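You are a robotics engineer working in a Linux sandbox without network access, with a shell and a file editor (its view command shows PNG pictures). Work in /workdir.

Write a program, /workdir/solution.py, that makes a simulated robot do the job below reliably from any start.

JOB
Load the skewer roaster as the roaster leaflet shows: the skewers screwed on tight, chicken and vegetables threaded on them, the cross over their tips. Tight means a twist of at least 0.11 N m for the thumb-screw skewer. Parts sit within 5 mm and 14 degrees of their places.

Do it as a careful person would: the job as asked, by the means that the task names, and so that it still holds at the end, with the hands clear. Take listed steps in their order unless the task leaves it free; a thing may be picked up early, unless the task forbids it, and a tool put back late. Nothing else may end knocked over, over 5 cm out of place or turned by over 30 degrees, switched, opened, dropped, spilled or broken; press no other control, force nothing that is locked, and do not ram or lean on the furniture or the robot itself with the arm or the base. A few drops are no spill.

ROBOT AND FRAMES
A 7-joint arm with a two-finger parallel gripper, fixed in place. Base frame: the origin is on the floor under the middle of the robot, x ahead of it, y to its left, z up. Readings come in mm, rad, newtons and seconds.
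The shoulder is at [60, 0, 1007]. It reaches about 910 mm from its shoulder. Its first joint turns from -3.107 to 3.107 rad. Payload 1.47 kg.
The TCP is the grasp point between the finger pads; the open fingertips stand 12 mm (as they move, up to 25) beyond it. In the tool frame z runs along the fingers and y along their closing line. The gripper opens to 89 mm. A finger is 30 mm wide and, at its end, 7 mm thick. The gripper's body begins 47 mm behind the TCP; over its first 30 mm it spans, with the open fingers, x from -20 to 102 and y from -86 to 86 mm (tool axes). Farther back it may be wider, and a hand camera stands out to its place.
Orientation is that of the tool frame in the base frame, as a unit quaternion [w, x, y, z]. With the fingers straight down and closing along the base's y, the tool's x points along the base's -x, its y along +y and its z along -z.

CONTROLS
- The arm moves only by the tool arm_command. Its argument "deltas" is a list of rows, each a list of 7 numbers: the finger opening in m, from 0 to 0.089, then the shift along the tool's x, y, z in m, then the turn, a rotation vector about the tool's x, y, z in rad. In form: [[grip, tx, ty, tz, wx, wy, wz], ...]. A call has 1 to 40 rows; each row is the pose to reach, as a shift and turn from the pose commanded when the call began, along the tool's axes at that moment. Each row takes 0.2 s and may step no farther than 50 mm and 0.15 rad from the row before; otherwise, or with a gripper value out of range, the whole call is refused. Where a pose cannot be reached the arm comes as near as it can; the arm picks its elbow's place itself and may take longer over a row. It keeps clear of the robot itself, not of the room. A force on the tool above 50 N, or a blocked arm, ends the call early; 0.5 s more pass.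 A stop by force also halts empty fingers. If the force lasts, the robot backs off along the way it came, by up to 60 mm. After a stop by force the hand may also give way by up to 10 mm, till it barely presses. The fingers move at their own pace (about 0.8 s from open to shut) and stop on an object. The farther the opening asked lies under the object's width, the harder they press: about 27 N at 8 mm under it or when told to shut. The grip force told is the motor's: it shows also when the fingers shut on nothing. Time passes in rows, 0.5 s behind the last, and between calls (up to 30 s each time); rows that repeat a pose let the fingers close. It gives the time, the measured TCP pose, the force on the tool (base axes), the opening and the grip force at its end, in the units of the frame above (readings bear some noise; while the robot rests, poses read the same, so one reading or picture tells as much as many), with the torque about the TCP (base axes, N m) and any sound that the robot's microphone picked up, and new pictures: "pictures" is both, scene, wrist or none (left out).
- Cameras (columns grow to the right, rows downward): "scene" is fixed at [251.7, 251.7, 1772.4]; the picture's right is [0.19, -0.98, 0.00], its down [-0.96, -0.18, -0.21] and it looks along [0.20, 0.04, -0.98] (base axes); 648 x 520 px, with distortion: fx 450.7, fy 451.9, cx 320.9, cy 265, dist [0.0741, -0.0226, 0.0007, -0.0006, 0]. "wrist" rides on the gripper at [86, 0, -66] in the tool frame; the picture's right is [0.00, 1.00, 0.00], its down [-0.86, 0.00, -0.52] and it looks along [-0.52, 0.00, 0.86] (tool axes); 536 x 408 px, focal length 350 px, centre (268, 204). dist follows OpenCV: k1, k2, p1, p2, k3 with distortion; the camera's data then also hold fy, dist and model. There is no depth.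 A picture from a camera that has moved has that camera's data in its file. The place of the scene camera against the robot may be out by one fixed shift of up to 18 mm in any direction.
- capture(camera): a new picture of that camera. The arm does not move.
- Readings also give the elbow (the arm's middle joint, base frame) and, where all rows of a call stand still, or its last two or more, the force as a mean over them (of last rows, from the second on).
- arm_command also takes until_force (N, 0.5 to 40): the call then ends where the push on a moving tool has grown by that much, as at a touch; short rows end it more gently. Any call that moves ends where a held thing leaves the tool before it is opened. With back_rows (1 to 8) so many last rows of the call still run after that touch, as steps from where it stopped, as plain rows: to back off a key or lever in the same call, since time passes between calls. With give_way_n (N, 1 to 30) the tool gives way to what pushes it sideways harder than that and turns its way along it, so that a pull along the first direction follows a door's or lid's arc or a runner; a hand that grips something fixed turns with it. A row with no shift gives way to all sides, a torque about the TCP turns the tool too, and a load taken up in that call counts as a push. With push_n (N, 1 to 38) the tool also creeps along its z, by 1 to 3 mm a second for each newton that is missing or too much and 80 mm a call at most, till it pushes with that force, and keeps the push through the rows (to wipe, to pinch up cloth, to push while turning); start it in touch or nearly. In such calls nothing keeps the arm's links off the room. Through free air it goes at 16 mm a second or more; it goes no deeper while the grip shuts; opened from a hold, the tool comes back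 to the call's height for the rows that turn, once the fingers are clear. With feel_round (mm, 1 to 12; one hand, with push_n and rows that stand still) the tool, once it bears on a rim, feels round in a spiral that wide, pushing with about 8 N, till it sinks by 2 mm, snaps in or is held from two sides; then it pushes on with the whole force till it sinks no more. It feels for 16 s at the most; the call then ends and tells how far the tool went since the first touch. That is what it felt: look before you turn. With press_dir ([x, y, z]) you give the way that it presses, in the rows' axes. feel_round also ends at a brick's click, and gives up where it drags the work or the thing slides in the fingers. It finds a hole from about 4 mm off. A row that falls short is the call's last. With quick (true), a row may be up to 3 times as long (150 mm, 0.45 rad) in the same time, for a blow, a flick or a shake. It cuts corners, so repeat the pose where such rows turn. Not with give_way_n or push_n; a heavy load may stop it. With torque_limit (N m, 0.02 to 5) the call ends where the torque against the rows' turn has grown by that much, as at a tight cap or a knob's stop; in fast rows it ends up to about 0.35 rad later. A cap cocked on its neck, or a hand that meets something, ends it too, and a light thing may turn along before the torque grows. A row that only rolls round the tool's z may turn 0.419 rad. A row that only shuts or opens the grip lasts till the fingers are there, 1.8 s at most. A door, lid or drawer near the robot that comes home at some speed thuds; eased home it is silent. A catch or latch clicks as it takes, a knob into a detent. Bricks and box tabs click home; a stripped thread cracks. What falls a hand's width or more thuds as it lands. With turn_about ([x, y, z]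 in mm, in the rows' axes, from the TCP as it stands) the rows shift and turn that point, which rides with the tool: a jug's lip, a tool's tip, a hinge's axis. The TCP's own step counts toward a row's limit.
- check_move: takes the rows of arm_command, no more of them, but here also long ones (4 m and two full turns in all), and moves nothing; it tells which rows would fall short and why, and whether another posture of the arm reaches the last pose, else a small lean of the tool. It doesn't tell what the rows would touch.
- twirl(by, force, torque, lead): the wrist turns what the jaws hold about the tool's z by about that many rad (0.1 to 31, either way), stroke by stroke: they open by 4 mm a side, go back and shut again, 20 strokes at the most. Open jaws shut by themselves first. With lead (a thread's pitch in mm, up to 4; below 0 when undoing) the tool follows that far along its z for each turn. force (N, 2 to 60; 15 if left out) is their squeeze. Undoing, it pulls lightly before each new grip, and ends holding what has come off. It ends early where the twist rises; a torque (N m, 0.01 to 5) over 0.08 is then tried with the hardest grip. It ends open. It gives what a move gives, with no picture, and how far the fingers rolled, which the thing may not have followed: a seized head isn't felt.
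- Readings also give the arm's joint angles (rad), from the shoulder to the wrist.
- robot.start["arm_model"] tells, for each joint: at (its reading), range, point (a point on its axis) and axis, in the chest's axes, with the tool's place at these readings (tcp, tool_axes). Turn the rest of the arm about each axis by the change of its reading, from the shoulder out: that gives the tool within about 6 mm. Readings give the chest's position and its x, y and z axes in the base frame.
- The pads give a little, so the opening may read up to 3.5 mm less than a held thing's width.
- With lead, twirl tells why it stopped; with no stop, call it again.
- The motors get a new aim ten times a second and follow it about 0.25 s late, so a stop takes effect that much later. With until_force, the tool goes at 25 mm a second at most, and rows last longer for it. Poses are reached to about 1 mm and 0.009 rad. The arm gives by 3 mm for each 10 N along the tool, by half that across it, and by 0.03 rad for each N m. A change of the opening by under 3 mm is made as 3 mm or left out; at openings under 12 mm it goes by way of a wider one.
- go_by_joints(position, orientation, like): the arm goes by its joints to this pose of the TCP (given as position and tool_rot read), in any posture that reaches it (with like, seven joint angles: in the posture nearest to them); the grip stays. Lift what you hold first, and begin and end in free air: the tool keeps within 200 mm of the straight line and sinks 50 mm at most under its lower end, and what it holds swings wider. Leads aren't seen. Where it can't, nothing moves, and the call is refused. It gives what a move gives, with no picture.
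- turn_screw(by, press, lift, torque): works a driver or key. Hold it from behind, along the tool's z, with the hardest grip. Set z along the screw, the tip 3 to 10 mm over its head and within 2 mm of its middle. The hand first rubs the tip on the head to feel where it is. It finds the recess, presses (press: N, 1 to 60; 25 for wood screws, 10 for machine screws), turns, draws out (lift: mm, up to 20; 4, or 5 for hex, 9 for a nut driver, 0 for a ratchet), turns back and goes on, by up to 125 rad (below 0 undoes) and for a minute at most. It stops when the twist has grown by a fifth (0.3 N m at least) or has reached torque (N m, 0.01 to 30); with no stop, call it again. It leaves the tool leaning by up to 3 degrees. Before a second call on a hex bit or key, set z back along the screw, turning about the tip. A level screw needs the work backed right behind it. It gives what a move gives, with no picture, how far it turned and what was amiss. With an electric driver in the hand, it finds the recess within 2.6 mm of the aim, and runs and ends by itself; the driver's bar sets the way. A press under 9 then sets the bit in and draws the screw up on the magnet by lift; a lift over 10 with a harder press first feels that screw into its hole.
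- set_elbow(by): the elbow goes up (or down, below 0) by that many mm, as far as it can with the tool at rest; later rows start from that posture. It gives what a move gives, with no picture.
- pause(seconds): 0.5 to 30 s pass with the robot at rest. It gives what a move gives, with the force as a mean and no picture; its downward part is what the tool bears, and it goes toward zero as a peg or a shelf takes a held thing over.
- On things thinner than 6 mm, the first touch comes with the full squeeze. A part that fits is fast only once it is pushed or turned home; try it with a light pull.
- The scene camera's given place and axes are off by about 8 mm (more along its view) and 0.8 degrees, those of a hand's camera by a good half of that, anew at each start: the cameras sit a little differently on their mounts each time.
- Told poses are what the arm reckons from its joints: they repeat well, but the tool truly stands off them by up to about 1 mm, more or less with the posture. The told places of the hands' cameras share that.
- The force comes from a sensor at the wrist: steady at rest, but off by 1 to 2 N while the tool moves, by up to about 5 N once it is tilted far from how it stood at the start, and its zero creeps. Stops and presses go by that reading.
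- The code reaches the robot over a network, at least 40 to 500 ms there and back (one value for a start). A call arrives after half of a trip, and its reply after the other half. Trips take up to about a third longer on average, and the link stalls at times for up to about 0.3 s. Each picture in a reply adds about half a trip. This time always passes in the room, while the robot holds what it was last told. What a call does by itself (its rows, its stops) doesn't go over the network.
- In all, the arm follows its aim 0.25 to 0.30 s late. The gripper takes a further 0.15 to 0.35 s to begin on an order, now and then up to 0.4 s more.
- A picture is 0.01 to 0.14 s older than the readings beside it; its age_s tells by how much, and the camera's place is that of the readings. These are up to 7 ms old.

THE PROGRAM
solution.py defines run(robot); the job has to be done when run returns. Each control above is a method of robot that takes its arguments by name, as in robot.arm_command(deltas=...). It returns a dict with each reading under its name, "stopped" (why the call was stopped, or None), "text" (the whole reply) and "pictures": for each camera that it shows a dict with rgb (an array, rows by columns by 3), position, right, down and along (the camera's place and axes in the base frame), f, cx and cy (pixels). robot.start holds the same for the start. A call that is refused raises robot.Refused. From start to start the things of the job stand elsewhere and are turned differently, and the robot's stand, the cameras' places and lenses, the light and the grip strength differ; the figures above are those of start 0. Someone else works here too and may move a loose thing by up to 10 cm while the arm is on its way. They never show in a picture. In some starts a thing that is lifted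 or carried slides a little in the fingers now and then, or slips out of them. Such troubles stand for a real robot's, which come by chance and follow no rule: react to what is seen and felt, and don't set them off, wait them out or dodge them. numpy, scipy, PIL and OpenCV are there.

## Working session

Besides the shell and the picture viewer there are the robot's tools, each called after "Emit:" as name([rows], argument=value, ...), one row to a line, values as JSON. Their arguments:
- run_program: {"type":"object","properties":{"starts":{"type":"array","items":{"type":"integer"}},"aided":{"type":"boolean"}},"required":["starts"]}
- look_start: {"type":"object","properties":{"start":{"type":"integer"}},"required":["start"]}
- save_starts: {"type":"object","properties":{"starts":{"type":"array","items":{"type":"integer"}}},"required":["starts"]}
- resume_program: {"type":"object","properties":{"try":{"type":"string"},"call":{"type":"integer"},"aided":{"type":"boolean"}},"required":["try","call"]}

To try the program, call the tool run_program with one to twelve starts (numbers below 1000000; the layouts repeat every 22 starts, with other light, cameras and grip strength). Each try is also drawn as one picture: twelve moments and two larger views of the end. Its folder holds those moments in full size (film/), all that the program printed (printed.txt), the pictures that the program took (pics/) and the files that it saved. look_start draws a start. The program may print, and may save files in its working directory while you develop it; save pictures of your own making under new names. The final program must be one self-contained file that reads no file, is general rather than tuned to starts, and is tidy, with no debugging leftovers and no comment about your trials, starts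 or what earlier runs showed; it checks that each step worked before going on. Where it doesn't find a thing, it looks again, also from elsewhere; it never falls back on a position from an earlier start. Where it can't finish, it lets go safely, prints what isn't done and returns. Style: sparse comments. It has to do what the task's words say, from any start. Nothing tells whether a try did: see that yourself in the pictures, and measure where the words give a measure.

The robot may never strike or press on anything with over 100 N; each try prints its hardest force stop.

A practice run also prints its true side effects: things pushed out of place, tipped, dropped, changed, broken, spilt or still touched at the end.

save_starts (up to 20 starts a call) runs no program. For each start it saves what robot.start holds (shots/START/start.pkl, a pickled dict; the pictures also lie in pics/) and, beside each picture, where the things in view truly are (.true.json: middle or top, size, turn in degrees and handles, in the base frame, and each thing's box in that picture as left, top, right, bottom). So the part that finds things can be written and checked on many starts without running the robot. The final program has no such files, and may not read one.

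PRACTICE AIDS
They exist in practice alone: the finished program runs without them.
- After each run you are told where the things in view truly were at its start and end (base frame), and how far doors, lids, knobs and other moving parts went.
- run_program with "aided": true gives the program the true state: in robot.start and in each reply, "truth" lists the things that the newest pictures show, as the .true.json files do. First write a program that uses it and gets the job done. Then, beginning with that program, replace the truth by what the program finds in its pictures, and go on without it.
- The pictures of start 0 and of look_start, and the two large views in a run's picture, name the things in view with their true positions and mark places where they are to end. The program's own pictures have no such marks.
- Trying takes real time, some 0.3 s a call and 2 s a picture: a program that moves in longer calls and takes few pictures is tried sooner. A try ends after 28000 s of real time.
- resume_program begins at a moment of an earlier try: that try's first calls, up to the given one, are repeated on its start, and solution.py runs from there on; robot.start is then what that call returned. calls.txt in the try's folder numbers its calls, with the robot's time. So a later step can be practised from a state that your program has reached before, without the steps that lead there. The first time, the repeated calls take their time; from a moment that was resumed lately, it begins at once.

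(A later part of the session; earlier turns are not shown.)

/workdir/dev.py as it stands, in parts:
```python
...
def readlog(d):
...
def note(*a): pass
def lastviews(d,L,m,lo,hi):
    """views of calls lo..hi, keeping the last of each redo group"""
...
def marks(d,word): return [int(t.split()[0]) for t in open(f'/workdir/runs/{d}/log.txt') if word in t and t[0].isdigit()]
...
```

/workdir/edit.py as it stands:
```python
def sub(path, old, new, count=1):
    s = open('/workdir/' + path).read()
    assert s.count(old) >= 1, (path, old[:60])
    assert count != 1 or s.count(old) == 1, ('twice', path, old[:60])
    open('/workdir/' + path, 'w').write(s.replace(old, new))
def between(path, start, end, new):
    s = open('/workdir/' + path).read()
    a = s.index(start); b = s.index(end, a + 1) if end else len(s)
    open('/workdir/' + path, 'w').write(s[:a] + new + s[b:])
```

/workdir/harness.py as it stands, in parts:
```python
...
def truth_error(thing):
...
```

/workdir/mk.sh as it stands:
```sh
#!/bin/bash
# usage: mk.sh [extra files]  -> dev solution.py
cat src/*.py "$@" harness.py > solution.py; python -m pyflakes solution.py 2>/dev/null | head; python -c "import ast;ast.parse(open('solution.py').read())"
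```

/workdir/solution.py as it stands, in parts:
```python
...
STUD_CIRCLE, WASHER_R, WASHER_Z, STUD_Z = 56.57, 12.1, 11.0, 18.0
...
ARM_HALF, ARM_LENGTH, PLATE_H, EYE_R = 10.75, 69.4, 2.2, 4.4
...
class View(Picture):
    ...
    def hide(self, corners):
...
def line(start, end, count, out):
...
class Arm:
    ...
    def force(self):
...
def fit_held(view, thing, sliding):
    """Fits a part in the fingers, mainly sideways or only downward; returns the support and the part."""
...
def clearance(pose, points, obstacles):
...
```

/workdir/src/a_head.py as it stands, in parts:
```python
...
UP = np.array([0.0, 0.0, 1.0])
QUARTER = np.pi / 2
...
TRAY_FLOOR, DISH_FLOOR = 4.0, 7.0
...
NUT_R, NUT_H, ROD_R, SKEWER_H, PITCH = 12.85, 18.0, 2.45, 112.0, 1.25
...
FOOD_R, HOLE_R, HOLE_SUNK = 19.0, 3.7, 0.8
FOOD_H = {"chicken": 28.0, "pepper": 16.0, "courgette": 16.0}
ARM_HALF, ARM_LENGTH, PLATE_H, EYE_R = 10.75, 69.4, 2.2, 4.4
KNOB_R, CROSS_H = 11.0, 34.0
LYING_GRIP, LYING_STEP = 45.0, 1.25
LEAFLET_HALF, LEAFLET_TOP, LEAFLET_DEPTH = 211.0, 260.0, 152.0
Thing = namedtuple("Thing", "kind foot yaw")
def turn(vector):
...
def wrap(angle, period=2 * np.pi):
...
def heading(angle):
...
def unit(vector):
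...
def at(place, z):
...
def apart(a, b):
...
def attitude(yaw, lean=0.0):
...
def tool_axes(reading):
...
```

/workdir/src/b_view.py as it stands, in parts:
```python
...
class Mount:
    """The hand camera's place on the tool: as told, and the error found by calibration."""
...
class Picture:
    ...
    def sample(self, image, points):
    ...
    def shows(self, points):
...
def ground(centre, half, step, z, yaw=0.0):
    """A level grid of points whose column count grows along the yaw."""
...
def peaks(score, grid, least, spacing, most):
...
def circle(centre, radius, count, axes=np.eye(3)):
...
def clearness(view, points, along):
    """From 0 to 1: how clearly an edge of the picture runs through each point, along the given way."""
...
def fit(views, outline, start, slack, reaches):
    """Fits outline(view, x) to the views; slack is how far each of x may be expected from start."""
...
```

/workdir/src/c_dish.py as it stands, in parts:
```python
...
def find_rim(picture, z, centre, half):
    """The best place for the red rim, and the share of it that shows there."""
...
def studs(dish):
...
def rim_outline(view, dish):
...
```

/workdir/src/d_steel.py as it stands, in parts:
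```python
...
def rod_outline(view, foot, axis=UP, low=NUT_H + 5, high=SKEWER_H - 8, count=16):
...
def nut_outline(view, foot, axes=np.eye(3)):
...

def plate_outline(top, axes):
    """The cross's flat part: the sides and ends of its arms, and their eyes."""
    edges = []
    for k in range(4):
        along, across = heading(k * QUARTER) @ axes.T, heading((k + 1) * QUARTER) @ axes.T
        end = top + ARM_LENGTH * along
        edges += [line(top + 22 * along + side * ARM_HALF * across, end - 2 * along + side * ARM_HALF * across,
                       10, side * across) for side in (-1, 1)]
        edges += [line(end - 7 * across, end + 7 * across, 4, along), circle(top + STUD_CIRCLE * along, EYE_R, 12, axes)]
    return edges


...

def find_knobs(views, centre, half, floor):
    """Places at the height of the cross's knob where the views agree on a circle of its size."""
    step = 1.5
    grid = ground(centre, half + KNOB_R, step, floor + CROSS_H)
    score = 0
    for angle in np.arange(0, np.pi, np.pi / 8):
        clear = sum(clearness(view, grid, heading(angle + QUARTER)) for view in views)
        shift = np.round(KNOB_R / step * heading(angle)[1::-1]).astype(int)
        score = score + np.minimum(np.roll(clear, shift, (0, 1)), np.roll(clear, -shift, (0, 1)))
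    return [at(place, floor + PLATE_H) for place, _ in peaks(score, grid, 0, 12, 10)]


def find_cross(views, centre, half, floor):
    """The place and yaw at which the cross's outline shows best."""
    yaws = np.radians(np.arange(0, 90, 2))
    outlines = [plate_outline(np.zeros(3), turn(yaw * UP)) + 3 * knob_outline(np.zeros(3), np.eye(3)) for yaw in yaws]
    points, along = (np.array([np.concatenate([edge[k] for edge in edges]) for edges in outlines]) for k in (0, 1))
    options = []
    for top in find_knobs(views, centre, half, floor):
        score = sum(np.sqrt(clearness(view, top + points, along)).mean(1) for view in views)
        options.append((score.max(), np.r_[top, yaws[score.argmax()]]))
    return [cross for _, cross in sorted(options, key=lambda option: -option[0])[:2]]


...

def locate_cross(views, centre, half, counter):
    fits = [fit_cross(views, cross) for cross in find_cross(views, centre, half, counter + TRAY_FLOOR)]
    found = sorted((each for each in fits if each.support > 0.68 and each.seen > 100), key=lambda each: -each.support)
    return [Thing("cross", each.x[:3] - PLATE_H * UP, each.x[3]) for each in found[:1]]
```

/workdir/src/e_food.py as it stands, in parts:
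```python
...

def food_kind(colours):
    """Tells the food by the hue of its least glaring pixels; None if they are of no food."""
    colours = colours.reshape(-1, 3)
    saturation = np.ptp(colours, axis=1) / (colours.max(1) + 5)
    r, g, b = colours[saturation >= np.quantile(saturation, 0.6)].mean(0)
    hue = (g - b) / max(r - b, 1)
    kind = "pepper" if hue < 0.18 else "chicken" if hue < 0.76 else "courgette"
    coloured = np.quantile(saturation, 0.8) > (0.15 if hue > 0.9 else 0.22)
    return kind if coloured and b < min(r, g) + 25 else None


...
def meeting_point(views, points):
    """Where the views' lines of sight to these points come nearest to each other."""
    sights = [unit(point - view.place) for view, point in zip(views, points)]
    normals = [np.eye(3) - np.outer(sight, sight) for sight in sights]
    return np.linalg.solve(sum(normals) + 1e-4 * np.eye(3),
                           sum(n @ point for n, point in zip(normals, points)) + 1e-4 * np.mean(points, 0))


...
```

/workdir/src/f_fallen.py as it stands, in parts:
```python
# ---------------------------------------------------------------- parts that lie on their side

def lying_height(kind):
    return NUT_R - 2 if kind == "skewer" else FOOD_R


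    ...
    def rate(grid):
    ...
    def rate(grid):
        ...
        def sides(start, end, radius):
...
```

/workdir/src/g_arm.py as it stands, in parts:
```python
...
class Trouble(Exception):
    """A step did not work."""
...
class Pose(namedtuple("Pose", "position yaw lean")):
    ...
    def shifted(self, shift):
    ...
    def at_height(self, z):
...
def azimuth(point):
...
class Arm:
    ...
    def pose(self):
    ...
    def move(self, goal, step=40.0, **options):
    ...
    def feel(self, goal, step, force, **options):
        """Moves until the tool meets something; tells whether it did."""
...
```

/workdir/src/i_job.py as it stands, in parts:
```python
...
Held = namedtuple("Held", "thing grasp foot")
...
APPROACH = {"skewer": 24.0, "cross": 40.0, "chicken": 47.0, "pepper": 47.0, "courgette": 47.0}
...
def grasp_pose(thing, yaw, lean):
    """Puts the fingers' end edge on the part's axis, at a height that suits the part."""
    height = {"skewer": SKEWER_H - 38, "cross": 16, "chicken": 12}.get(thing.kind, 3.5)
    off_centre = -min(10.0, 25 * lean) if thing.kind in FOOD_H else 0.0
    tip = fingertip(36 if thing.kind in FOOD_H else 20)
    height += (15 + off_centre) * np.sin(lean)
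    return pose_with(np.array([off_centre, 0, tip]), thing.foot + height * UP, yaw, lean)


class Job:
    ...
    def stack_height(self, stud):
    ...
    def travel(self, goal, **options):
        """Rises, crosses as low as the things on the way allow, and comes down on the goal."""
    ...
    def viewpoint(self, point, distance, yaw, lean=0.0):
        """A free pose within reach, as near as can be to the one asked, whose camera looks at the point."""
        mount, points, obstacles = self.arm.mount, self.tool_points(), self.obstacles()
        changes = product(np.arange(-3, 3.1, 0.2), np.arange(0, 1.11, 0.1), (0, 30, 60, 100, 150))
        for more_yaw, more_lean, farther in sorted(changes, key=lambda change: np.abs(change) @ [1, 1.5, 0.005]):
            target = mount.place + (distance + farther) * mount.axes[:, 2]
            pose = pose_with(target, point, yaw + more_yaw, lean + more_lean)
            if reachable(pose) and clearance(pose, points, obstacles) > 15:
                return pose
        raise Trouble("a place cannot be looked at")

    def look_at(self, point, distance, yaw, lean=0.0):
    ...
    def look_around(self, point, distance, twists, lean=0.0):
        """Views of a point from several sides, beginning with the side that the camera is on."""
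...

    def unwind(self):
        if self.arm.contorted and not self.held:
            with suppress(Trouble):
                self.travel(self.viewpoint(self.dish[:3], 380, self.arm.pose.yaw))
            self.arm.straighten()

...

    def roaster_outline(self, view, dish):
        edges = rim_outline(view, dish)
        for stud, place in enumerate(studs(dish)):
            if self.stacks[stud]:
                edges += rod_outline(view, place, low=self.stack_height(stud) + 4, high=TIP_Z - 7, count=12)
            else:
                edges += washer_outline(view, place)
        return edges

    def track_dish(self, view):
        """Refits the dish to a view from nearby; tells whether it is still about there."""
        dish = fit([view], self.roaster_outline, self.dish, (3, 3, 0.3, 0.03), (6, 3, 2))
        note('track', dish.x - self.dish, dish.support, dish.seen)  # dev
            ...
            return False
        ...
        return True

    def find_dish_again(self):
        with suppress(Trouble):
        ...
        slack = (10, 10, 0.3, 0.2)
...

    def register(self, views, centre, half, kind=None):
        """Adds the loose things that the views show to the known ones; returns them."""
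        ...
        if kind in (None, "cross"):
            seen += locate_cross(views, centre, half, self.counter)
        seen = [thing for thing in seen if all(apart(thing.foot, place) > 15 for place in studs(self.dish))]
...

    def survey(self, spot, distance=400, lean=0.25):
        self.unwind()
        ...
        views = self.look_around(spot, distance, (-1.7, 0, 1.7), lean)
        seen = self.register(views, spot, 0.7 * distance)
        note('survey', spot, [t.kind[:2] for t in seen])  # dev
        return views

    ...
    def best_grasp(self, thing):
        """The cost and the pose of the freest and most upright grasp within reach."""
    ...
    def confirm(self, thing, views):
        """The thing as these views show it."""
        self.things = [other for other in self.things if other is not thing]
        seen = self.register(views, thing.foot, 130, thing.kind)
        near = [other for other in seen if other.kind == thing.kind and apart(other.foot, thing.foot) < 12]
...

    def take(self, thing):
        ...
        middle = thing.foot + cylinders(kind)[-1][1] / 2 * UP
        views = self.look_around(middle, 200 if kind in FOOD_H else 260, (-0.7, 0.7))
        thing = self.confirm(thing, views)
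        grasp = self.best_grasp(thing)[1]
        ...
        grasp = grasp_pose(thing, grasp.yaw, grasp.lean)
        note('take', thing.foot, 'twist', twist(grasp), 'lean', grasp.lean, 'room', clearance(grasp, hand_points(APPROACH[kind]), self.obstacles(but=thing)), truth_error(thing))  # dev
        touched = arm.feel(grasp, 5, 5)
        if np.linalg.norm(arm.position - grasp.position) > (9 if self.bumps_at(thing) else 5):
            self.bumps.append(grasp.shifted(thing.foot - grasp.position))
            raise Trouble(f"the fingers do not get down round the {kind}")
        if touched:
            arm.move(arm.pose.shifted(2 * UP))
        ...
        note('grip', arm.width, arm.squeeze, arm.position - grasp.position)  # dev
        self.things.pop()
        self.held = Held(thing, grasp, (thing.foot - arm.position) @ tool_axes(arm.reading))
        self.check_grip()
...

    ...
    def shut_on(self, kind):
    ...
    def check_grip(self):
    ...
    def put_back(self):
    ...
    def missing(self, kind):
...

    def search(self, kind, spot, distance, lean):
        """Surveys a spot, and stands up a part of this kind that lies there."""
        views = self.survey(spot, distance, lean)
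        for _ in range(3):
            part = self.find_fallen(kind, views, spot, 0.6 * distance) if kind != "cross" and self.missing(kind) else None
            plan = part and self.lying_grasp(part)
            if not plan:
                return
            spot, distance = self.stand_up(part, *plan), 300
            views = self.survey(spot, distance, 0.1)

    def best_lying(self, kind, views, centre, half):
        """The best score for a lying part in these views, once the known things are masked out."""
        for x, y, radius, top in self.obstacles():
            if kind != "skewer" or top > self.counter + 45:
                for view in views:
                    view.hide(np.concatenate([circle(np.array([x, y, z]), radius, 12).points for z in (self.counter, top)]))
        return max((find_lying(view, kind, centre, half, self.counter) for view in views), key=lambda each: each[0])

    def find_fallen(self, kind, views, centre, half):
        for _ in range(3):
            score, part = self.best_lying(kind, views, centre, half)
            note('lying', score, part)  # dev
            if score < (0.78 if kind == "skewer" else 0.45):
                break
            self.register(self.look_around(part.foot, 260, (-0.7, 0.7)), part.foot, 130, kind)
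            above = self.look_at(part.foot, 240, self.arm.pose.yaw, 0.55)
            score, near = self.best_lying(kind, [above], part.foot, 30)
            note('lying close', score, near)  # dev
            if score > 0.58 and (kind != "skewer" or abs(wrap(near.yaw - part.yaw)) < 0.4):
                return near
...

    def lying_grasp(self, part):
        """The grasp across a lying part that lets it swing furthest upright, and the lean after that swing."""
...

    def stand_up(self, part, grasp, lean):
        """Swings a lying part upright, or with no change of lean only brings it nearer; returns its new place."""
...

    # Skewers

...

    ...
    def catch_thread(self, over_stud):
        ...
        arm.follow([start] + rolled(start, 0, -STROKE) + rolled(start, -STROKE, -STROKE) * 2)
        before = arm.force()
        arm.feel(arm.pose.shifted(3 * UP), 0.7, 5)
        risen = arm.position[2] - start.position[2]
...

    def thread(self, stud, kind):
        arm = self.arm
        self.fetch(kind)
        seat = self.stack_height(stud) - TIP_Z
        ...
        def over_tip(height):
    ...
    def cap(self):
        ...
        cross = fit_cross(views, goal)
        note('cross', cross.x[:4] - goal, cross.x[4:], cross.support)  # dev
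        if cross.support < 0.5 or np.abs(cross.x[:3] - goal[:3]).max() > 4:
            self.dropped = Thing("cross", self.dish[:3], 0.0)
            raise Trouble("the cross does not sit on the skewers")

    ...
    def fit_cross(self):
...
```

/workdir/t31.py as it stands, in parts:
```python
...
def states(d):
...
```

```bash
cd /workdir; cp -r src bak/src_025; cat > e1.py <<'EOF'
from edit import *
# --- steel: shared disc finder, rod clearness, leaning skewers
between('src/d_steel.py','def find_knobs','def find_cross','')
sub('src/d_steel.py','''def plate_outline(top, axes):''','''def rod_clearness(views, points, axis=UP):
    """From 0 to 1: how clearly both flanks of a rod show at the points, as a mean over their first index."""
    total = weight = 0
    for view in views:
        side = ROD_R * unit(np.cross(points - view.place, axis))
        total += np.minimum(clearness(view, points + side, axis), clearness(view, points - side, axis)).sum(0)
        weight += view.shows(points).sum(0)
    return total / np.maximum(weight, 14)


def find_discs(views, centre, half, z, radius):
    """Places at this height where the views agree on a level circle of this size."""
    step = 1.5
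    grid = ground(centre, half + radius, step, z)
    score = 0
    for angle in np.arange(0, np.pi, np.pi / 8):
        clear = sum(clearness(view, grid, heading(angle + QUARTER)) for view in views)
        shift = np.round(radius / step * heading(angle)[1::-1]).astype(int)
        score = score + np.minimum(np.roll(clear, shift, (0, 1)), np.roll(clear, -shift, (0, 1)))
    return [place for place, _ in peaks(score, grid, 0, 12, 12)]


def plate_outline(top, axes):''')
sub('src/d_steel.py','''    for top in find_knobs(views, centre, half, floor):
''','''    for knob in find_discs(views, centre, half, floor + CROSS_H, KNOB_R):
        top = at(knob, floor + PLATE_H)
''')
sub('src/d_steel.py','''def locate_cross(views, centre, half, counter):
    fits = [fit_cross(views, cross) for cross in find_cross(views, centre, half, counter + TRAY_FLOOR)]''','''def locate_cross(views, centre, half, floor):
    fits = [fit_cross(views, cross) for cross in find_cross(views, centre, half, floor)]''')
sub('src/i_job.py','seen += locate_cross(views, centre, half, self.counter)','seen += locate_cross(views, centre, half, max(centre[2], self.counter + TRAY_FLOOR))')
sub('src/f_fallen.py','parts that lie on their side','parts that have fallen')
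sub('src/f_fallen.py','''def lying_height(kind):''','''def find_leaning(views, centre, half, counter):
    """Skewers that stand askew, each as the upright one that has its rod's grip in the same place."""
    def outline(view, x):
        axes = turn([*x[3:], 0])
        return rod_outline(view, x[:3], axes[:, 2]) + nut_outline(view, x[:3], axes)

    ticks = np.arange(-0.45, 0.46, 0.025)
    tilts = np.stack(np.meshgrid(ticks, ticks, 0), -1).reshape(-1, 3)
    axes = Rotation.from_rotvec(tilts).apply(UP)
    for rise in (4, -1):
        for top in find_discs(views, centre, half, counter + TRAY_FLOOR + NUT_H + rise, NUT_R - 0.2):
            scores = rod_clearness(views, top + np.linspace(10, 84, 8)[:, None, None] * axes, axes)
            best = scores.argmax()
            if scores[best] > 0.6:
                skewer = fit(views, outline, np.r_[top - NUT_H * axes[best], tilts[best, :2]], (5, 5, 5, 0.05, 0.05), (4, 3, 2))
                note('leaning', skewer, scores[best])  # dev
                if skewer.support > 0.72:
                    yield Thing("skewer", skewer.x[:3] + ROD_GRIP * (turn([*skewer.x[3:], 0]) @ UP - UP), 0.0)


def lying_height(kind):''')
sub('src/a_head.py','LYING_GRIP, LYING_STEP = 45.0, 1.25','ROD_GRIP, LYING_GRIP, LYING_STEP = 74.0, 45.0, 1.25')
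sub('src/i_job.py','{"skewer": SKEWER_H - 38, ','{"skewer": ROD_GRIP, ')
# --- food parallax
sub('src/e_food.py','''    return np.linalg.solve(sum(normals) + 1e-4 * np.eye(3),
                           sum(n @ point for n, point in zip(normals, points)) + 1e-4 * np.mean(points, 0))''','''    return np.linalg.solve(sum(normals) + 0.005 * np.eye(3),
                           sum(n @ point for n, point in zip(normals, points)) + 0.005 * np.mean(points, 0))''')
sub('src/i_job.py','''        changes = product(np.arange(-3, 3.1, 0.2), np.arange(0, 1.11, 0.1), (0, 30, 60, 100, 150))''',
'''        changes = product(np.arange(-3, 3.1, 0.2), np.arange(0, 1.15 - lean, 0.1), (0, 30, 60, 100, 150))''')
sub('src/i_job.py','''        views = self.look_around(middle, 200 if kind in FOOD_H else 260, (-0.7, 0.7))
        thing = self.confirm(thing, views)''','''        views = self.look_closely(middle, 200 if kind in FOOD_H else 260)
        thing = self.confirm(thing, views)''')
sub('src/i_job.py','''    def unwind(self):''','''    def look_closely(self, point, distance):
        """Two views of a point, and a third where the arm's reach leaves them too much alike to show depth."""
        views = self.look_around(point, distance, (-0.7, 0.7))
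        if unit(views[0].place - point) @ unit(views[1].place - point) > 0.95:
            views.append(self.look_at(point, distance, azimuth(point), min(self.arm.pose.lean + 0.45, 1.1)))
        return views

    def unwind(self):''')
sub('src/i_job.py','self.register(self.look_around(part.foot, 260, (-0.7, 0.7)), part.foot, 130, kind)','self.register(self.look_closely(part.foot, 260), part.foot, 130, kind)')
sub('src/i_job.py','''            if score > 0.58 and (kind != "skewer" or abs(wrap(near.yaw - part.yaw)) < 0.4):''',
'''            if score > 0.58 and (kind != "skewer" or score > 0.82 and abs(wrap(near.yaw - part.yaw)) < 0.4):''')
# --- dish again
between('src/i_job.py','    def find_dish_again','    def register','''    def stud_score(self, view, dish):
        """How well the washers, the rods and the food's colour show where this pose of the dish puts them."""
        score = sum((clearness(view, edge.points, edge.along) * edge.shown).mean() for edge in self.stud_outline(view, dish))
        for stud, place in enumerate(studs(dish)):
            if self.stacks[stud][1:]:
                points = circle(place + (self.stack_height(stud) - 5) * UP, FOOD_R - 3, 24).points
                shown = view.shows(points)
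                score += 3 * (saturation(view.sample(view.rgb, points)) * shown).sum() / max(shown.sum(), 8)
        return score

    def find_dish_again(self):
        with suppress(Trouble):
            self.travel(self.arm.pose.at_height(self.counter + 260))
        place, _ = find_rim(self.look_at(self.dish[:3], 400, self.arm.pose.yaw, 0.3), self.counter, self.dish, 150)
        views = self.look_around(at(place, self.counter + 50), 300, (-1.2, 0, 1.2), -0.1)
        slack = (10, 10, 0.3, 0.2)
        rim = fit(views, rim_outline, np.r_[place[:2], self.dish[2:]], slack, (10, 4)).x
        poses = [rim + [0, 0, 0, yaw] for yaw in np.radians(np.arange(-45, 45))]
        best = max(poses, key=lambda pose: sum(self.stud_score(view, pose) for view in views))
        dish = fit(views, self.roaster_outline, best, slack, (4, 2))
        note('dish again', dish.x - self.dish, dish.support, best - dish.x)  # dev
        if dish.support < 0.6:
            raise Trouble("the dish is lost")
        self.dish = np.r_[dish.x[:2], self.counter, dish.x[3]]

''')
sub('src/i_job.py','''    def roaster_outline(self, view, dish):
        edges = rim_outline(view, dish)
''','''    def stud_outline(self, view, dish):
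        edges = []
''')
sub('src/i_job.py','''    def track_dish(self, view):''','''    def roaster_outline(self, view, dish):
        return rim_outline(view, dish) + self.stud_outline(view, dish)

    def track_dish(self, view):''')
sub('src/e_food.py','''def food_kind(colours):''','''def saturation(colours):
    return np.ptp(colours, axis=1) / (colours.max(1) + 5)


def food_kind(colours):''')
sub('src/e_food.py','''    colours = colours.reshape(-1, 3)
    saturation = np.ptp(colours, axis=1) / (colours.max(1) + 5)
    r, g, b = colours[saturation >= np.quantile(saturation, 0.6)].mean(0)''','''    strength = saturation(colours)
    r, g, b = colours[strength >= np.quantile(strength, 0.6)].mean(0)''')
sub('src/e_food.py','np.quantile(saturation, 0.8)','np.quantile(strength, 0.8)')
EOF
python e1.py; grep -n "food_kind" src/*.py; cat > t37.py <<'EOF'
from dev import *
from t31 import states
import sys,re
for d in sys.argv[1:]:
    L=readlog(d); m=Mount(L[0]); S=states(d); vars(m).update(S[-1][4])
    for n in marks(d,' cross ['):
        st=[s for s in S if s[0]<n][-1]
        job=Job.__new__(Job); vars(job).update(st[3])
        V=lastviews(d,L,m,max(n-8,1),n)[-2:]
        goal=job.dish+[0,0,job.stack_height(0)+PLATE_H,0]
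        if d=='025_start80': goal[3]+=.23
        c=fit_cross(V,goal); out=[]
        for dy in (0,.1,-.1,.23,-.23):
            eyes=studs(c.x[:4]+[0,0,0,dy])
            out.append('%.2f'%rod_clearness(V,eyes+np.linspace(4,14,8)[:,None,None]*UP).mean())
        print(d,n,'%.2f'%c.support,*out,flush=True)
EOF
python t37.py $(cd runs; ls -d 021_* 023_* 025_start7[68] 025_start8[02])
```

```text
src/e_food.py:7:def food_kind(colours):
src/e_food.py:29:        kind = food_kind(view.sample(view.rgb, top_face(point)))
src/i_job.py:704:        shows = food_kind(view.sample(view.rgb, top_face(top)))
023_start2 449 0.88 0.43 0.08 0.15 0.07 0.07
023_start42 548 0.88 0.41 0.18 0.12 0.04 0.10
023_start50 471 0.89 0.55 0.09 0.14 0.04 0.02
023_start53 419 0.90 0.38 0.09 0.22 0.12 0.12
023_start54 439 0.89 0.48 0.07 0.11 0.09 0.03
023_start66 462 0.91 0.40 0.21 0.08 0.04 0.11
023_start67 465 0.91 0.62 0.10 0.12 0.06 0.02
023_start69 472 0.91 0.51 0.15 0.17 0.05 0.06
023_start71 459 0.94 0.52 0.13 0.12 0.15 0.20
023_start72 424 0.89 0.48 0.09 0.17 0.11 0.02
025_start76 567 0.90 0.52 0.03 0.14 0.09 0.00
025_start78 718 0.90 0.46 0.09 0.19 0.05 0.07
025_start80 806 0.84 0.01 0.03 0.08 0.06 0.68
025_start82 669 0.92 0.67 0.26 0.18 0.07 0.09
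```

```bash
cd /workdir; cat > e2.py <<'EOF'
from edit import *
sub('src/i_job.py','''truth_error(thing))  # dev
        touched = arm.feel(grasp, 5, 5)''','''truth_error(thing))  # dev
        self.pick_up(thing, grasp)

    def pick_up(self, thing, grasp):
        arm, kind = self.arm, thing.kind
        touched = arm.feel(grasp, 5, 5)''')
sub('src/i_job.py','''        self.things.pop()
        self.held = Held(thing, grasp, (thing.foot''','''        self.forget(thing)
        self.held = Held(thing, grasp, (thing.foot''')
sub('src/i_job.py','''        self.things = [other for other in self.things if other is not thing]
''','''        self.forget(thing)
''',2)
sub('src/i_job.py','''    def survey(self, spot''','''    def forget(self, thing):
        self.things = [other for other in self.things if other is not thing]

    def survey(self, spot''')
between('src/i_job.py','    def search(self','    def best_lying','''    def search(self, kind, spot, distance, lean):
        """Surveys a spot, and stands up a part of this kind that has fallen there."""
        views = self.survey(spot, distance, lean)
        for _ in range(3):
            if kind == "skewer" and self.missing(kind):
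                self.lift_leaning(views, spot, 0.6 * distance)
            if kind != "cross" and self.missing(kind) and not self.held:
                self.lift_lying(kind, views, spot, 0.6 * distance)
            if not self.held:
                return
            part = self.put_back()
            spot, distance = part.foot, 300
            self.travel(self.viewpoint(spot, distance, self.arm.pose.yaw))
            self.forget(part)
            views = self.survey(spot, distance, 0.1)

    def lift_leaning(self, views, centre, half):
        known = [thing.foot for thing in self.things if thing.kind == "skewer"] + list(studs(self.dish))
        for part in find_leaning(views, centre, half, self.counter):
            grasp = self.best_grasp(part)[1]
            if grasp and all(apart(part.foot, place) > 20 for place in known):
                self.things.append(part)
                self.arm.opening = APPROACH["skewer"] + 10
                self.travel(grasp.shifted(45 * UP))
                self.pick_up(part, grasp)
                return

''')
between('src/i_job.py','    def stand_up(self','    # Skewers','''    def lift_lying(self, kind, views, centre, half):
        """Lifts a lying part so that setting it down swings it upright, or else at least brings it nearer."""
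        part = self.find_lying_part(kind, views, centre, half)
        plan = part and self.lying_grasp(part)
        if not plan:
            return
        arm, (grasp, lean) = self.arm, plan
        arm.opening = APPROACH[kind] + 3
        self.travel(grasp.shifted(45 * UP))
        if arm.feel(grasp.shifted(-5 * UP if kind == "skewer" else 0), 3, 4):
            arm.move(arm.pose.shifted(1.5 * UP))
        self.shut_on(kind)
        height = lying_height(kind) if lean == grasp.lean else FOOD_H.get(kind, 2 * LYING_GRIP) / 2
        foot = (part.foot - arm.position) @ tool_axes(arm.reading) - height * UP @ attitude(0, lean)
        self.held = Held(part._replace(foot=at(part.foot, self.counter + TRAY_FLOOR)), grasp._replace(lean=lean), foot)
        note('lying grip', arm.width, arm.squeeze, arm.position - grasp.position)  # dev
        self.check_grip()
        arm.move(arm.pose.shifted(45 * UP), 10)
        self.check_grip()

''')
sub('src/i_job.py','def find_fallen(self','def find_lying_part(self')
sub('src/i_job.py','''        note('cross', cross.x[:4] - goal, cross.x[4:], cross.support)  # dev
        if cross.support < 0.5 or np.abs(cross.x[:3] - goal[:3]).max() > 4:
            self.dropped = Thing("cross", self.dish[:3], 0.0)
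            raise Trouble("the cross does not sit on the skewers")''','''        tips = rod_clearness(views, studs(cross.x) + np.linspace(4, 14, 8)[:, None, None] * UP).mean()
        note('cross', cross.x[:4] - goal, cross.x[4:], cross.support, tips)  # dev
        if cross.support < 0.5:
            self.dropped = Thing("cross", self.dish[:3], 0.0)
            raise Trouble("the cross does not show on the skewers")
        if tips < 0.2 or np.abs(cross.x[:3] - goal[:3]).max() > 4:
            self.things.append(Thing("cross", cross.x[:3] - PLATE_H * UP, cross.x[3]))
            raise Trouble("the cross does not sit over the tips")''')
EOF
python e2.py; cat > t38.py <<'EOF'
import dev
from dev import *
from t31 import states
import sys,re
dev.note=lambda *a: print('    ',a[1].x,round(a[1].support,2),round(a[2],2))
for d in sys.argv[1:]:
    L=readlog(d); m=Mount(L[0]); S=states(d); vars(m).update(S[-1][4]); counter=S[-1][3]['dish'][2]
    for t in open(f'runs/{d}/log.txt'):
        if ' survey ' not in t: continue
        n=int(t.split()[0]); st=[s for s in S if s[0]<n][-1]
        if st[1]!='screw_on': continue
        c=np.array([float(x) for x in re.search(r'\[(.*?)\]',t).group(1).split()])
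        V=lastviews(d,L,m,max(n-12,1),n)[-3:]; t0=time.time()
        print(d,t.strip()); r=list(find_leaning(V,c,200,counter)); print('  ->',[x.foot for x in r],'%.1f'%(time.time()-t0),flush=True)
EOF
python t38.py 025_start79 025_start81 2>&1 | cut -c1-200 | head -70
```

```text
025_start79 41 survey [536.6  178.7  738.59] ['sk', 'cr']
     [554.74 141.92 742.18  -0.03  -0.  ] 0.63 0.79
     [554.11 143.61 738.25  -0.     0.01] 0.82 0.87
  -> [array([554.57, 143.87, 738.25])] 3.3
025_start79 198 survey [607.4  102.   738.59] ['sk', 'cr']
     [626.5   51.31 743.91   0.18  -0.07] 0.83 0.97
     [623.17  66.08 745.36   0.38  -0.02] 0.55 0.68
     [626.48  51.29 743.85   0.18  -0.07] 0.83 1.0
     [623.89  64.18 741.41   0.31  -0.04] 0.53 0.74
  -> [array([621.29,  38.24, 742.56]), array([621.3 ,  38.26, 742.51])] 3.5
025_start79 258 survey [267.67 437.57 738.59] ['ch', 'ch', 'ch', 'co', 'ch', 'ch', 'ch', 'ch', 'pe', 'co', 'pe']
  -> [] 3.2
025_start79 261 survey [673.06  22.78 738.59] ['cr']
     [626.01  51.58 745.17   0.18  -0.07] 0.85 0.92
     [625.88  51.6  744.77   0.18  -0.07] 0.86 0.88
  -> [array([620.81,  38.13, 743.76]), array([620.87,  38.23, 743.38])] 3.2
025_start79 264 survey [393.7  602.36 738.59] ['ch', 'ch', 'pe', 'ch', 'ch', 'ch', 'pe']
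     [438.89 578.18 741.03  -0.06  -0.1 ] 0.62 0.67
     [252.88 619.74 740.71   0.05   0.33] 0.68 0.65
  -> [] 2.9
025_start79 268 survey [840.7  145.   738.59] ['cr']
     [724.79 286.63 740.06  -0.04   0.09] 0.36 0.77
  -> [] 2.9
025_start79 272 survey [103.51 490.78 738.59] ['ch', 'ch', 'ch', 'ch', 'ch', 'ch', 'ch']
  -> [] 3.1
025_start79 277 survey [ 722.49 -142.56  738.59] []
     [624.83  51.06 746.74   0.2   -0.04] 0.84 0.93
     [631.42  37.43 745.76   0.07  -0.07] 0.51 0.7
     [624.81  51.19 746.35   0.2   -0.04] 0.84 0.91
     [631.99  35.49 745.19   0.01  -0.11] 0.5 0.72
  -> [array([622.16,  36.06, 745.16]), array([621.77,  36.48, 744.81])] 3.7
025_start79 284 survey [427.46 188.24 738.59] ['co', 'co', 'pe', 'cr']
     [527.13 231.3  749.02   0.     0.  ] 0.85 0.67
     [469.33 286.3  749.15  -0.01   0.  ] 0.91 0.81
     [413.68 229.2  749.29   0.     0.  ] 0.85 0.86
     [627.1   49.54 744.14   0.06  -0.1 ] 0.74 0.68
     [527.14 231.25 748.92  -0.     0.  ] 0.87 0.66
     [413.71 229.17 749.23  -0.     0.  ] 0.83 0.84
     [627.29  49.35 743.94   0.05  -0.11] 0.72 0.79
     [469.38 286.4  748.82  -0.01   0.  ] 0.91 0.76
  -> [array([527.26, 231.24, 749.02]), array([469.62, 286.82, 749.14]), array([414.03, 229.19, 749.29]), array([619.68,  45.44, 743.65]), array([527.28, 231.27, 748.92]), array([414.02, 229.19, 749.23
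025_start81 50 survey [ 454.7  -321.1   739.43] ['sk', 'cr']
     [ 329.01 -420.99  743.3    -0.05    0.04] 0.85 0.64
     [ 448.44 -359.63  743.1    -0.44   -0.25] 0.49 0.6
  -> [array([ 331.94, -417.41,  743.15])] 3.2
025_start81 71 survey [ 449.06 -219.69  746.43] ['pe', 'pe', 'co']
  -> [] 2.9
025_start81 90 survey [ 448.86 -219.    746.43] ['co', 'pe', 'pe', 'sk']
     [ 441.44 -213.95  745.64    0.      0.  ] 0.92 0.86
     [ 441.44 -213.94  745.61    0.      0.  ] 0.92 0.97
  -> [array([ 441.48, -214.08,  745.64]), array([ 441.48, -214.08,  745.61])] 3.0
025_start81 259 survey [ 459.1  -393.2   739.43] ['sk', 'cr']
     [ 438.9  -442.29  745.39    0.05   -0.16] 0.94 0.93
     [ 320.57 -519.83  743.3    -0.     -0.  ] 0.94 0.6
     [ 438.87 -442.31  745.33    0.05   -0.16] 0.95 0.95
     [ 320.3  -519.93  743.1    -0.      0.  ] 0.93 0.62
  -> [array([ 427.25, -445.98,  744.37]), array([ 320.41, -519.6 ,  743.3 ]), array([ 427.28, -445.97,  744.33]), array([ 320.57, -519.58,  743.1 ])] 3.3
025_start81 330 survey [475.21  70.2  739.43] ['ch', 'ch', 'co', 'ch', 'ch', 'ch', 'ch', 'ch', 'ch', 'co', 'pe', 'pe']
  -> [] 2.6
025_start81 352 survey [543.7  -76.8  739.43] ['co', 'co', 'pe', 'ch', 'pe', 'ch', 'ch', 'ch', 'ch']
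     [ 487.64 -178.05  750.42    0.01   -0.  ] 0.84 0.8
     [ 483.63 -262.41  745.52   -0.07    0.08] 0.71 0.69
     [ 487.59 -177.84  746.22    0.01   -0.  ] 0.79 0.89
  -> [array([ 487.46, -178.42,  750.42]), array([ 487.46, -178.41,  746.21])] 3.2
025_start81 356 survey [475.29  69.87 739.43] ['co', 'ch', 'ch', 'ch', 'ch', 'pe', 'ch', 'pe', 'ch', 'ch', 'ch', 'co']
  -> [] 2.6
025_start81 375 survey [544.8  -73.2  739.43] ['co', 'co', 'pe', 'pe', 'ch', 'ch', 'ch', 'ch', 'ch']
     [ 487.85 -178.36  750.3     0.     -0.  ] 0.85 0.85
     [ 483.47 -263.19  750.8    -0.27    0.31] 0.65 0.62
  -> [array([ 487.59, -178.52,  750.3 ])] 3.0
```

```bash
cd /workdir; python - <<'EOF'
from edit import *
sub('src/i_job.py','if grasp and all(apart(part.foot, place) > 20 for place in known):','if grasp and all(apart(part.foot, place) > 28 for place in known):')
EOF
cat > lint.py <<'EOF'
import ast,sys,symtable,builtins,re
src=open(sys.argv[1]).read(); tree=ast.parse(src); top=symtable.symtable(src,'f','exec')
defined={s.get_name() for s in top.get_symbols() if s.is_assigned() or s.is_imported() or s.is_namespace()}
used=set()
def walk(t):
    for s in t.get_symbols():
        if s.is_referenced() and (s.is_global() or t is top):
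            used.add(s.get_name())
            if s.get_name() not in defined and not hasattr(builtins,s.get_name()): print('UNDEFINED',s.get_name(),t.get_name())
    for c in t.get_children(): walk(c)
walk(top)
print('unused globals',sorted(defined-used))
for f in ast.walk(tree):
    if isinstance(f,ast.FunctionDef):
        st={n.id for n in ast.walk(f) if isinstance(n,ast.Name) and isinstance(n.ctx,ast.Store)}|{a.arg for a in f.args.args}
        ld={n.id for n in ast.walk(f) if isinstance(n,ast.Name) and isinstance(n.ctx,ast.Load)}
        u=st-ld-{'_','self'}
        if u: print('unused local',f.name,u)
meth={f.name for c in ast.walk(tree) if isinstance(c,ast.ClassDef) for f in c.body if isinstance(f,ast.FunctionDef)}
attrs={n.attr for n in ast.walk(tree) if isinstance(n,ast.Attribute) and isinstance(n.ctx,ast.Load)}
stores={n.attr for n in ast.walk(tree) if isinstance(n,ast.Attribute) and isinstance(n.ctx,ast.Store)}
print('unused methods',sorted(meth-attrs-{'__init__'}),'unused attrs',sorted(stores-attrs))
print('unknown self.',{n.attr for n in ast.walk(tree) if isinstance(n,ast.Attribute) and isinstance(n.value,ast.Name) and n.value.id in('self','arm','job')}-meth-stores)
print('long',[(i+1,len(l)) for i,l in enumerate(src.split('\n')) if len(l)>120])
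EOF
cat > final.sh <<'EOF'
#!/bin/bash
cat src/*.py | grep -v '  # dev$' | python -c "import sys;print(sys.stdin.read().rstrip())" > final.py; python lint.py final.py
EOF
chmod +x final.sh; ./final.sh; wc -l final.py
```

```text
unused globals ['run']
unused local survey {'seen'}
unused local catch_thread {'before'}
unused local thread {'arm'}
unused methods [] unused attrs ['bright']
unknown self. {'_replace', 'lean', 'yaw'}
long [(490, 121), (628, 128), (672, 122), (688, 121), (1142, 125), (1320, 123), (1363, 123), (1416, 124), (1673, 124)]
1772 final.py
```

```bash
cd /workdir; for n in 490 628 672 688 1142 1320 1363 1416 1673; do sed -n ${n}p final.py; done
```

```text
        edges += [line(end - 7 * across, end + 7 * across, 4, along), circle(top + STUD_CIRCLE * along, EYE_R, 12, axes)]
                skewer = fit(views, outline, np.r_[top - NUT_H * axes[best], tilts[best, :2]], (5, 5, 5, 0.05, 0.05), (4, 3, 2))
        beyond = np.maximum(np.minimum(*sides(foot - 25, foot - 8, ROD_R)), np.minimum(*sides(tip + 10, tip + 27, ROD_R)))
        found += [(score, Thing(kind, point, yaw)) for point, score in peaks(rate(grid)[margin], grid[margin], -1, 1, 1)]
        score = sum((clearness(view, edge.points, edge.along) * edge.shown).mean() for edge in self.stud_outline(view, dish))
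        fits = [fit_held(view, Thing(thing.kind, foot - drop * UP, yaw), sliding) for drop in (0, 7, 14)[:1 + 2 * sliding]]
        thing = Thing(thing.kind, at(arm.position + tool_axes(arm.reading) @ local, place[2]), thing.yaw + yaw - grasp.yaw)
                    view.hide(np.concatenate([circle(np.array([x, y, z]), radius, 12).points for z in (self.counter, top)]))
        lowest = next((height for height in np.arange(seat - 4, -11) if clearance(over_tip(height), body, tips) > 2.5), -11)
```

```bash
cd /workdir; cat > e3.py <<'EOF'
from edit import *
sub('src/d_steel.py','''        edges += [line(end - 7 * across, end + 7 * across, 4, along), circle(top + STUD_CIRCLE * along, EYE_R, 12, axes)]''',
'''        edges += [line(end - 7 * across, end + 7 * across, 4, along),
                  circle(top + STUD_CIRCLE * along, EYE_R, 12, axes)]''')
sub('src/f_fallen.py','''                skewer = fit(views, outline, np.r_[top - NUT_H * axes[best], tilts[best, :2]], (5, 5, 5, 0.05, 0.05), (4, 3, 2))''',
'''                start = np.r_[top - NUT_H * axes[best], tilts[best, :2]]
                skewer = fit(views, outline, start, (5, 5, 5, 0.05, 0.05), (4, 3, 2))''')
sub('src/f_fallen.py','''        beyond = np.maximum(np.minimum(*sides(foot - 25, foot - 8, ROD_R)), np.minimum(*sides(tip + 10, tip + 27, ROD_R)))''',
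'''        beyond = np.maximum(*(np.minimum(*sides(x, x + 17, ROD_R)) for x in (foot - 25, tip + 10)))''')
sub('src/f_fallen.py','''        found += [(score, Thing(kind, point, yaw)) for point, score in peaks(rate(grid)[margin], grid[margin], -1, 1, 1)]''',
'''        best = peaks(rate(grid)[margin], grid[margin], -1, 1, 1)
        found += [(score, Thing(kind, point, yaw)) for point, score in best]''')
sub('src/i_job.py','''        score = sum((clearness(view, edge.points, edge.along) * edge.shown).mean() for edge in self.stud_outline(view, dish))''',
'''        edges = self.stud_outline(view, dish)
        score = sum((clearness(view, edge.points, edge.along) * edge.shown).mean() for edge in edges)''')
sub('src/i_job.py','''        fits = [fit_held(view, Thing(thing.kind, foot - drop * UP, yaw), sliding) for drop in (0, 7, 14)[:1 + 2 * sliding]]''',
'''        drops = (0, 7, 14) if sliding else (0,)
        fits = [fit_held(view, Thing(thing.kind, foot - drop * UP, yaw), sliding) for drop in drops]''')
sub('src/i_job.py','''        thing = Thing(thing.kind, at(arm.position + tool_axes(arm.reading) @ local, place[2]), thing.yaw + yaw - grasp.yaw)''',
'''        foot = at(arm.position + tool_axes(arm.reading) @ local, place[2])
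        thing = Thing(thing.kind, foot, thing.yaw + yaw - grasp.yaw)''')
sub('src/i_job.py','''                for view in views:
                    view.hide(np.concatenate([circle(np.array([x, y, z]), radius, 12).points for z in (self.counter, top)]))''',
'''                ends = [circle(np.array([x, y, z]), radius, 12).points for z in (self.counter, top)]
                for view in views:
                    view.hide(np.concatenate(ends))''')
sub('src/i_job.py','''        lowest = next((height for height in np.arange(seat - 4, -11) if clearance(over_tip(height), body, tips) > 2.5), -11)''',
'''        free = [height for height in np.arange(seat - 4, -11) if clearance(over_tip(height), body, tips) > 2.5]
        lowest = min(free, default=-11)''')
sub('src/i_job.py','''        seen = self.register(views, spot, 0.7 * distance)
        note('survey', spot, [t.kind[:2] for t in seen])  # dev''','''        self.register(views, spot, 0.7 * distance)
        note('survey', spot, [t.kind[:2] for t in self.things])  # dev''')
sub('src/i_job.py','''        before = arm.force()
''','''        before = arm.force()  # dev
''')
sub('src/i_job.py','''    def thread(self, stud, kind):
        arm = self.arm
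''','''    def thread(self, stud, kind):
''')
EOF
python e3.py; ./final.sh; ./mk.sh exp_inj.py; python lint.py solution.py | head -3
```

```text
unused globals ['run']
unused methods [] unused attrs ['bright']
unknown self. {'yaw', 'lean', '_replace'}
long []
unused globals ['restore']
unused local run {'take'}
unused local restore {'name', 'arguments'}
```

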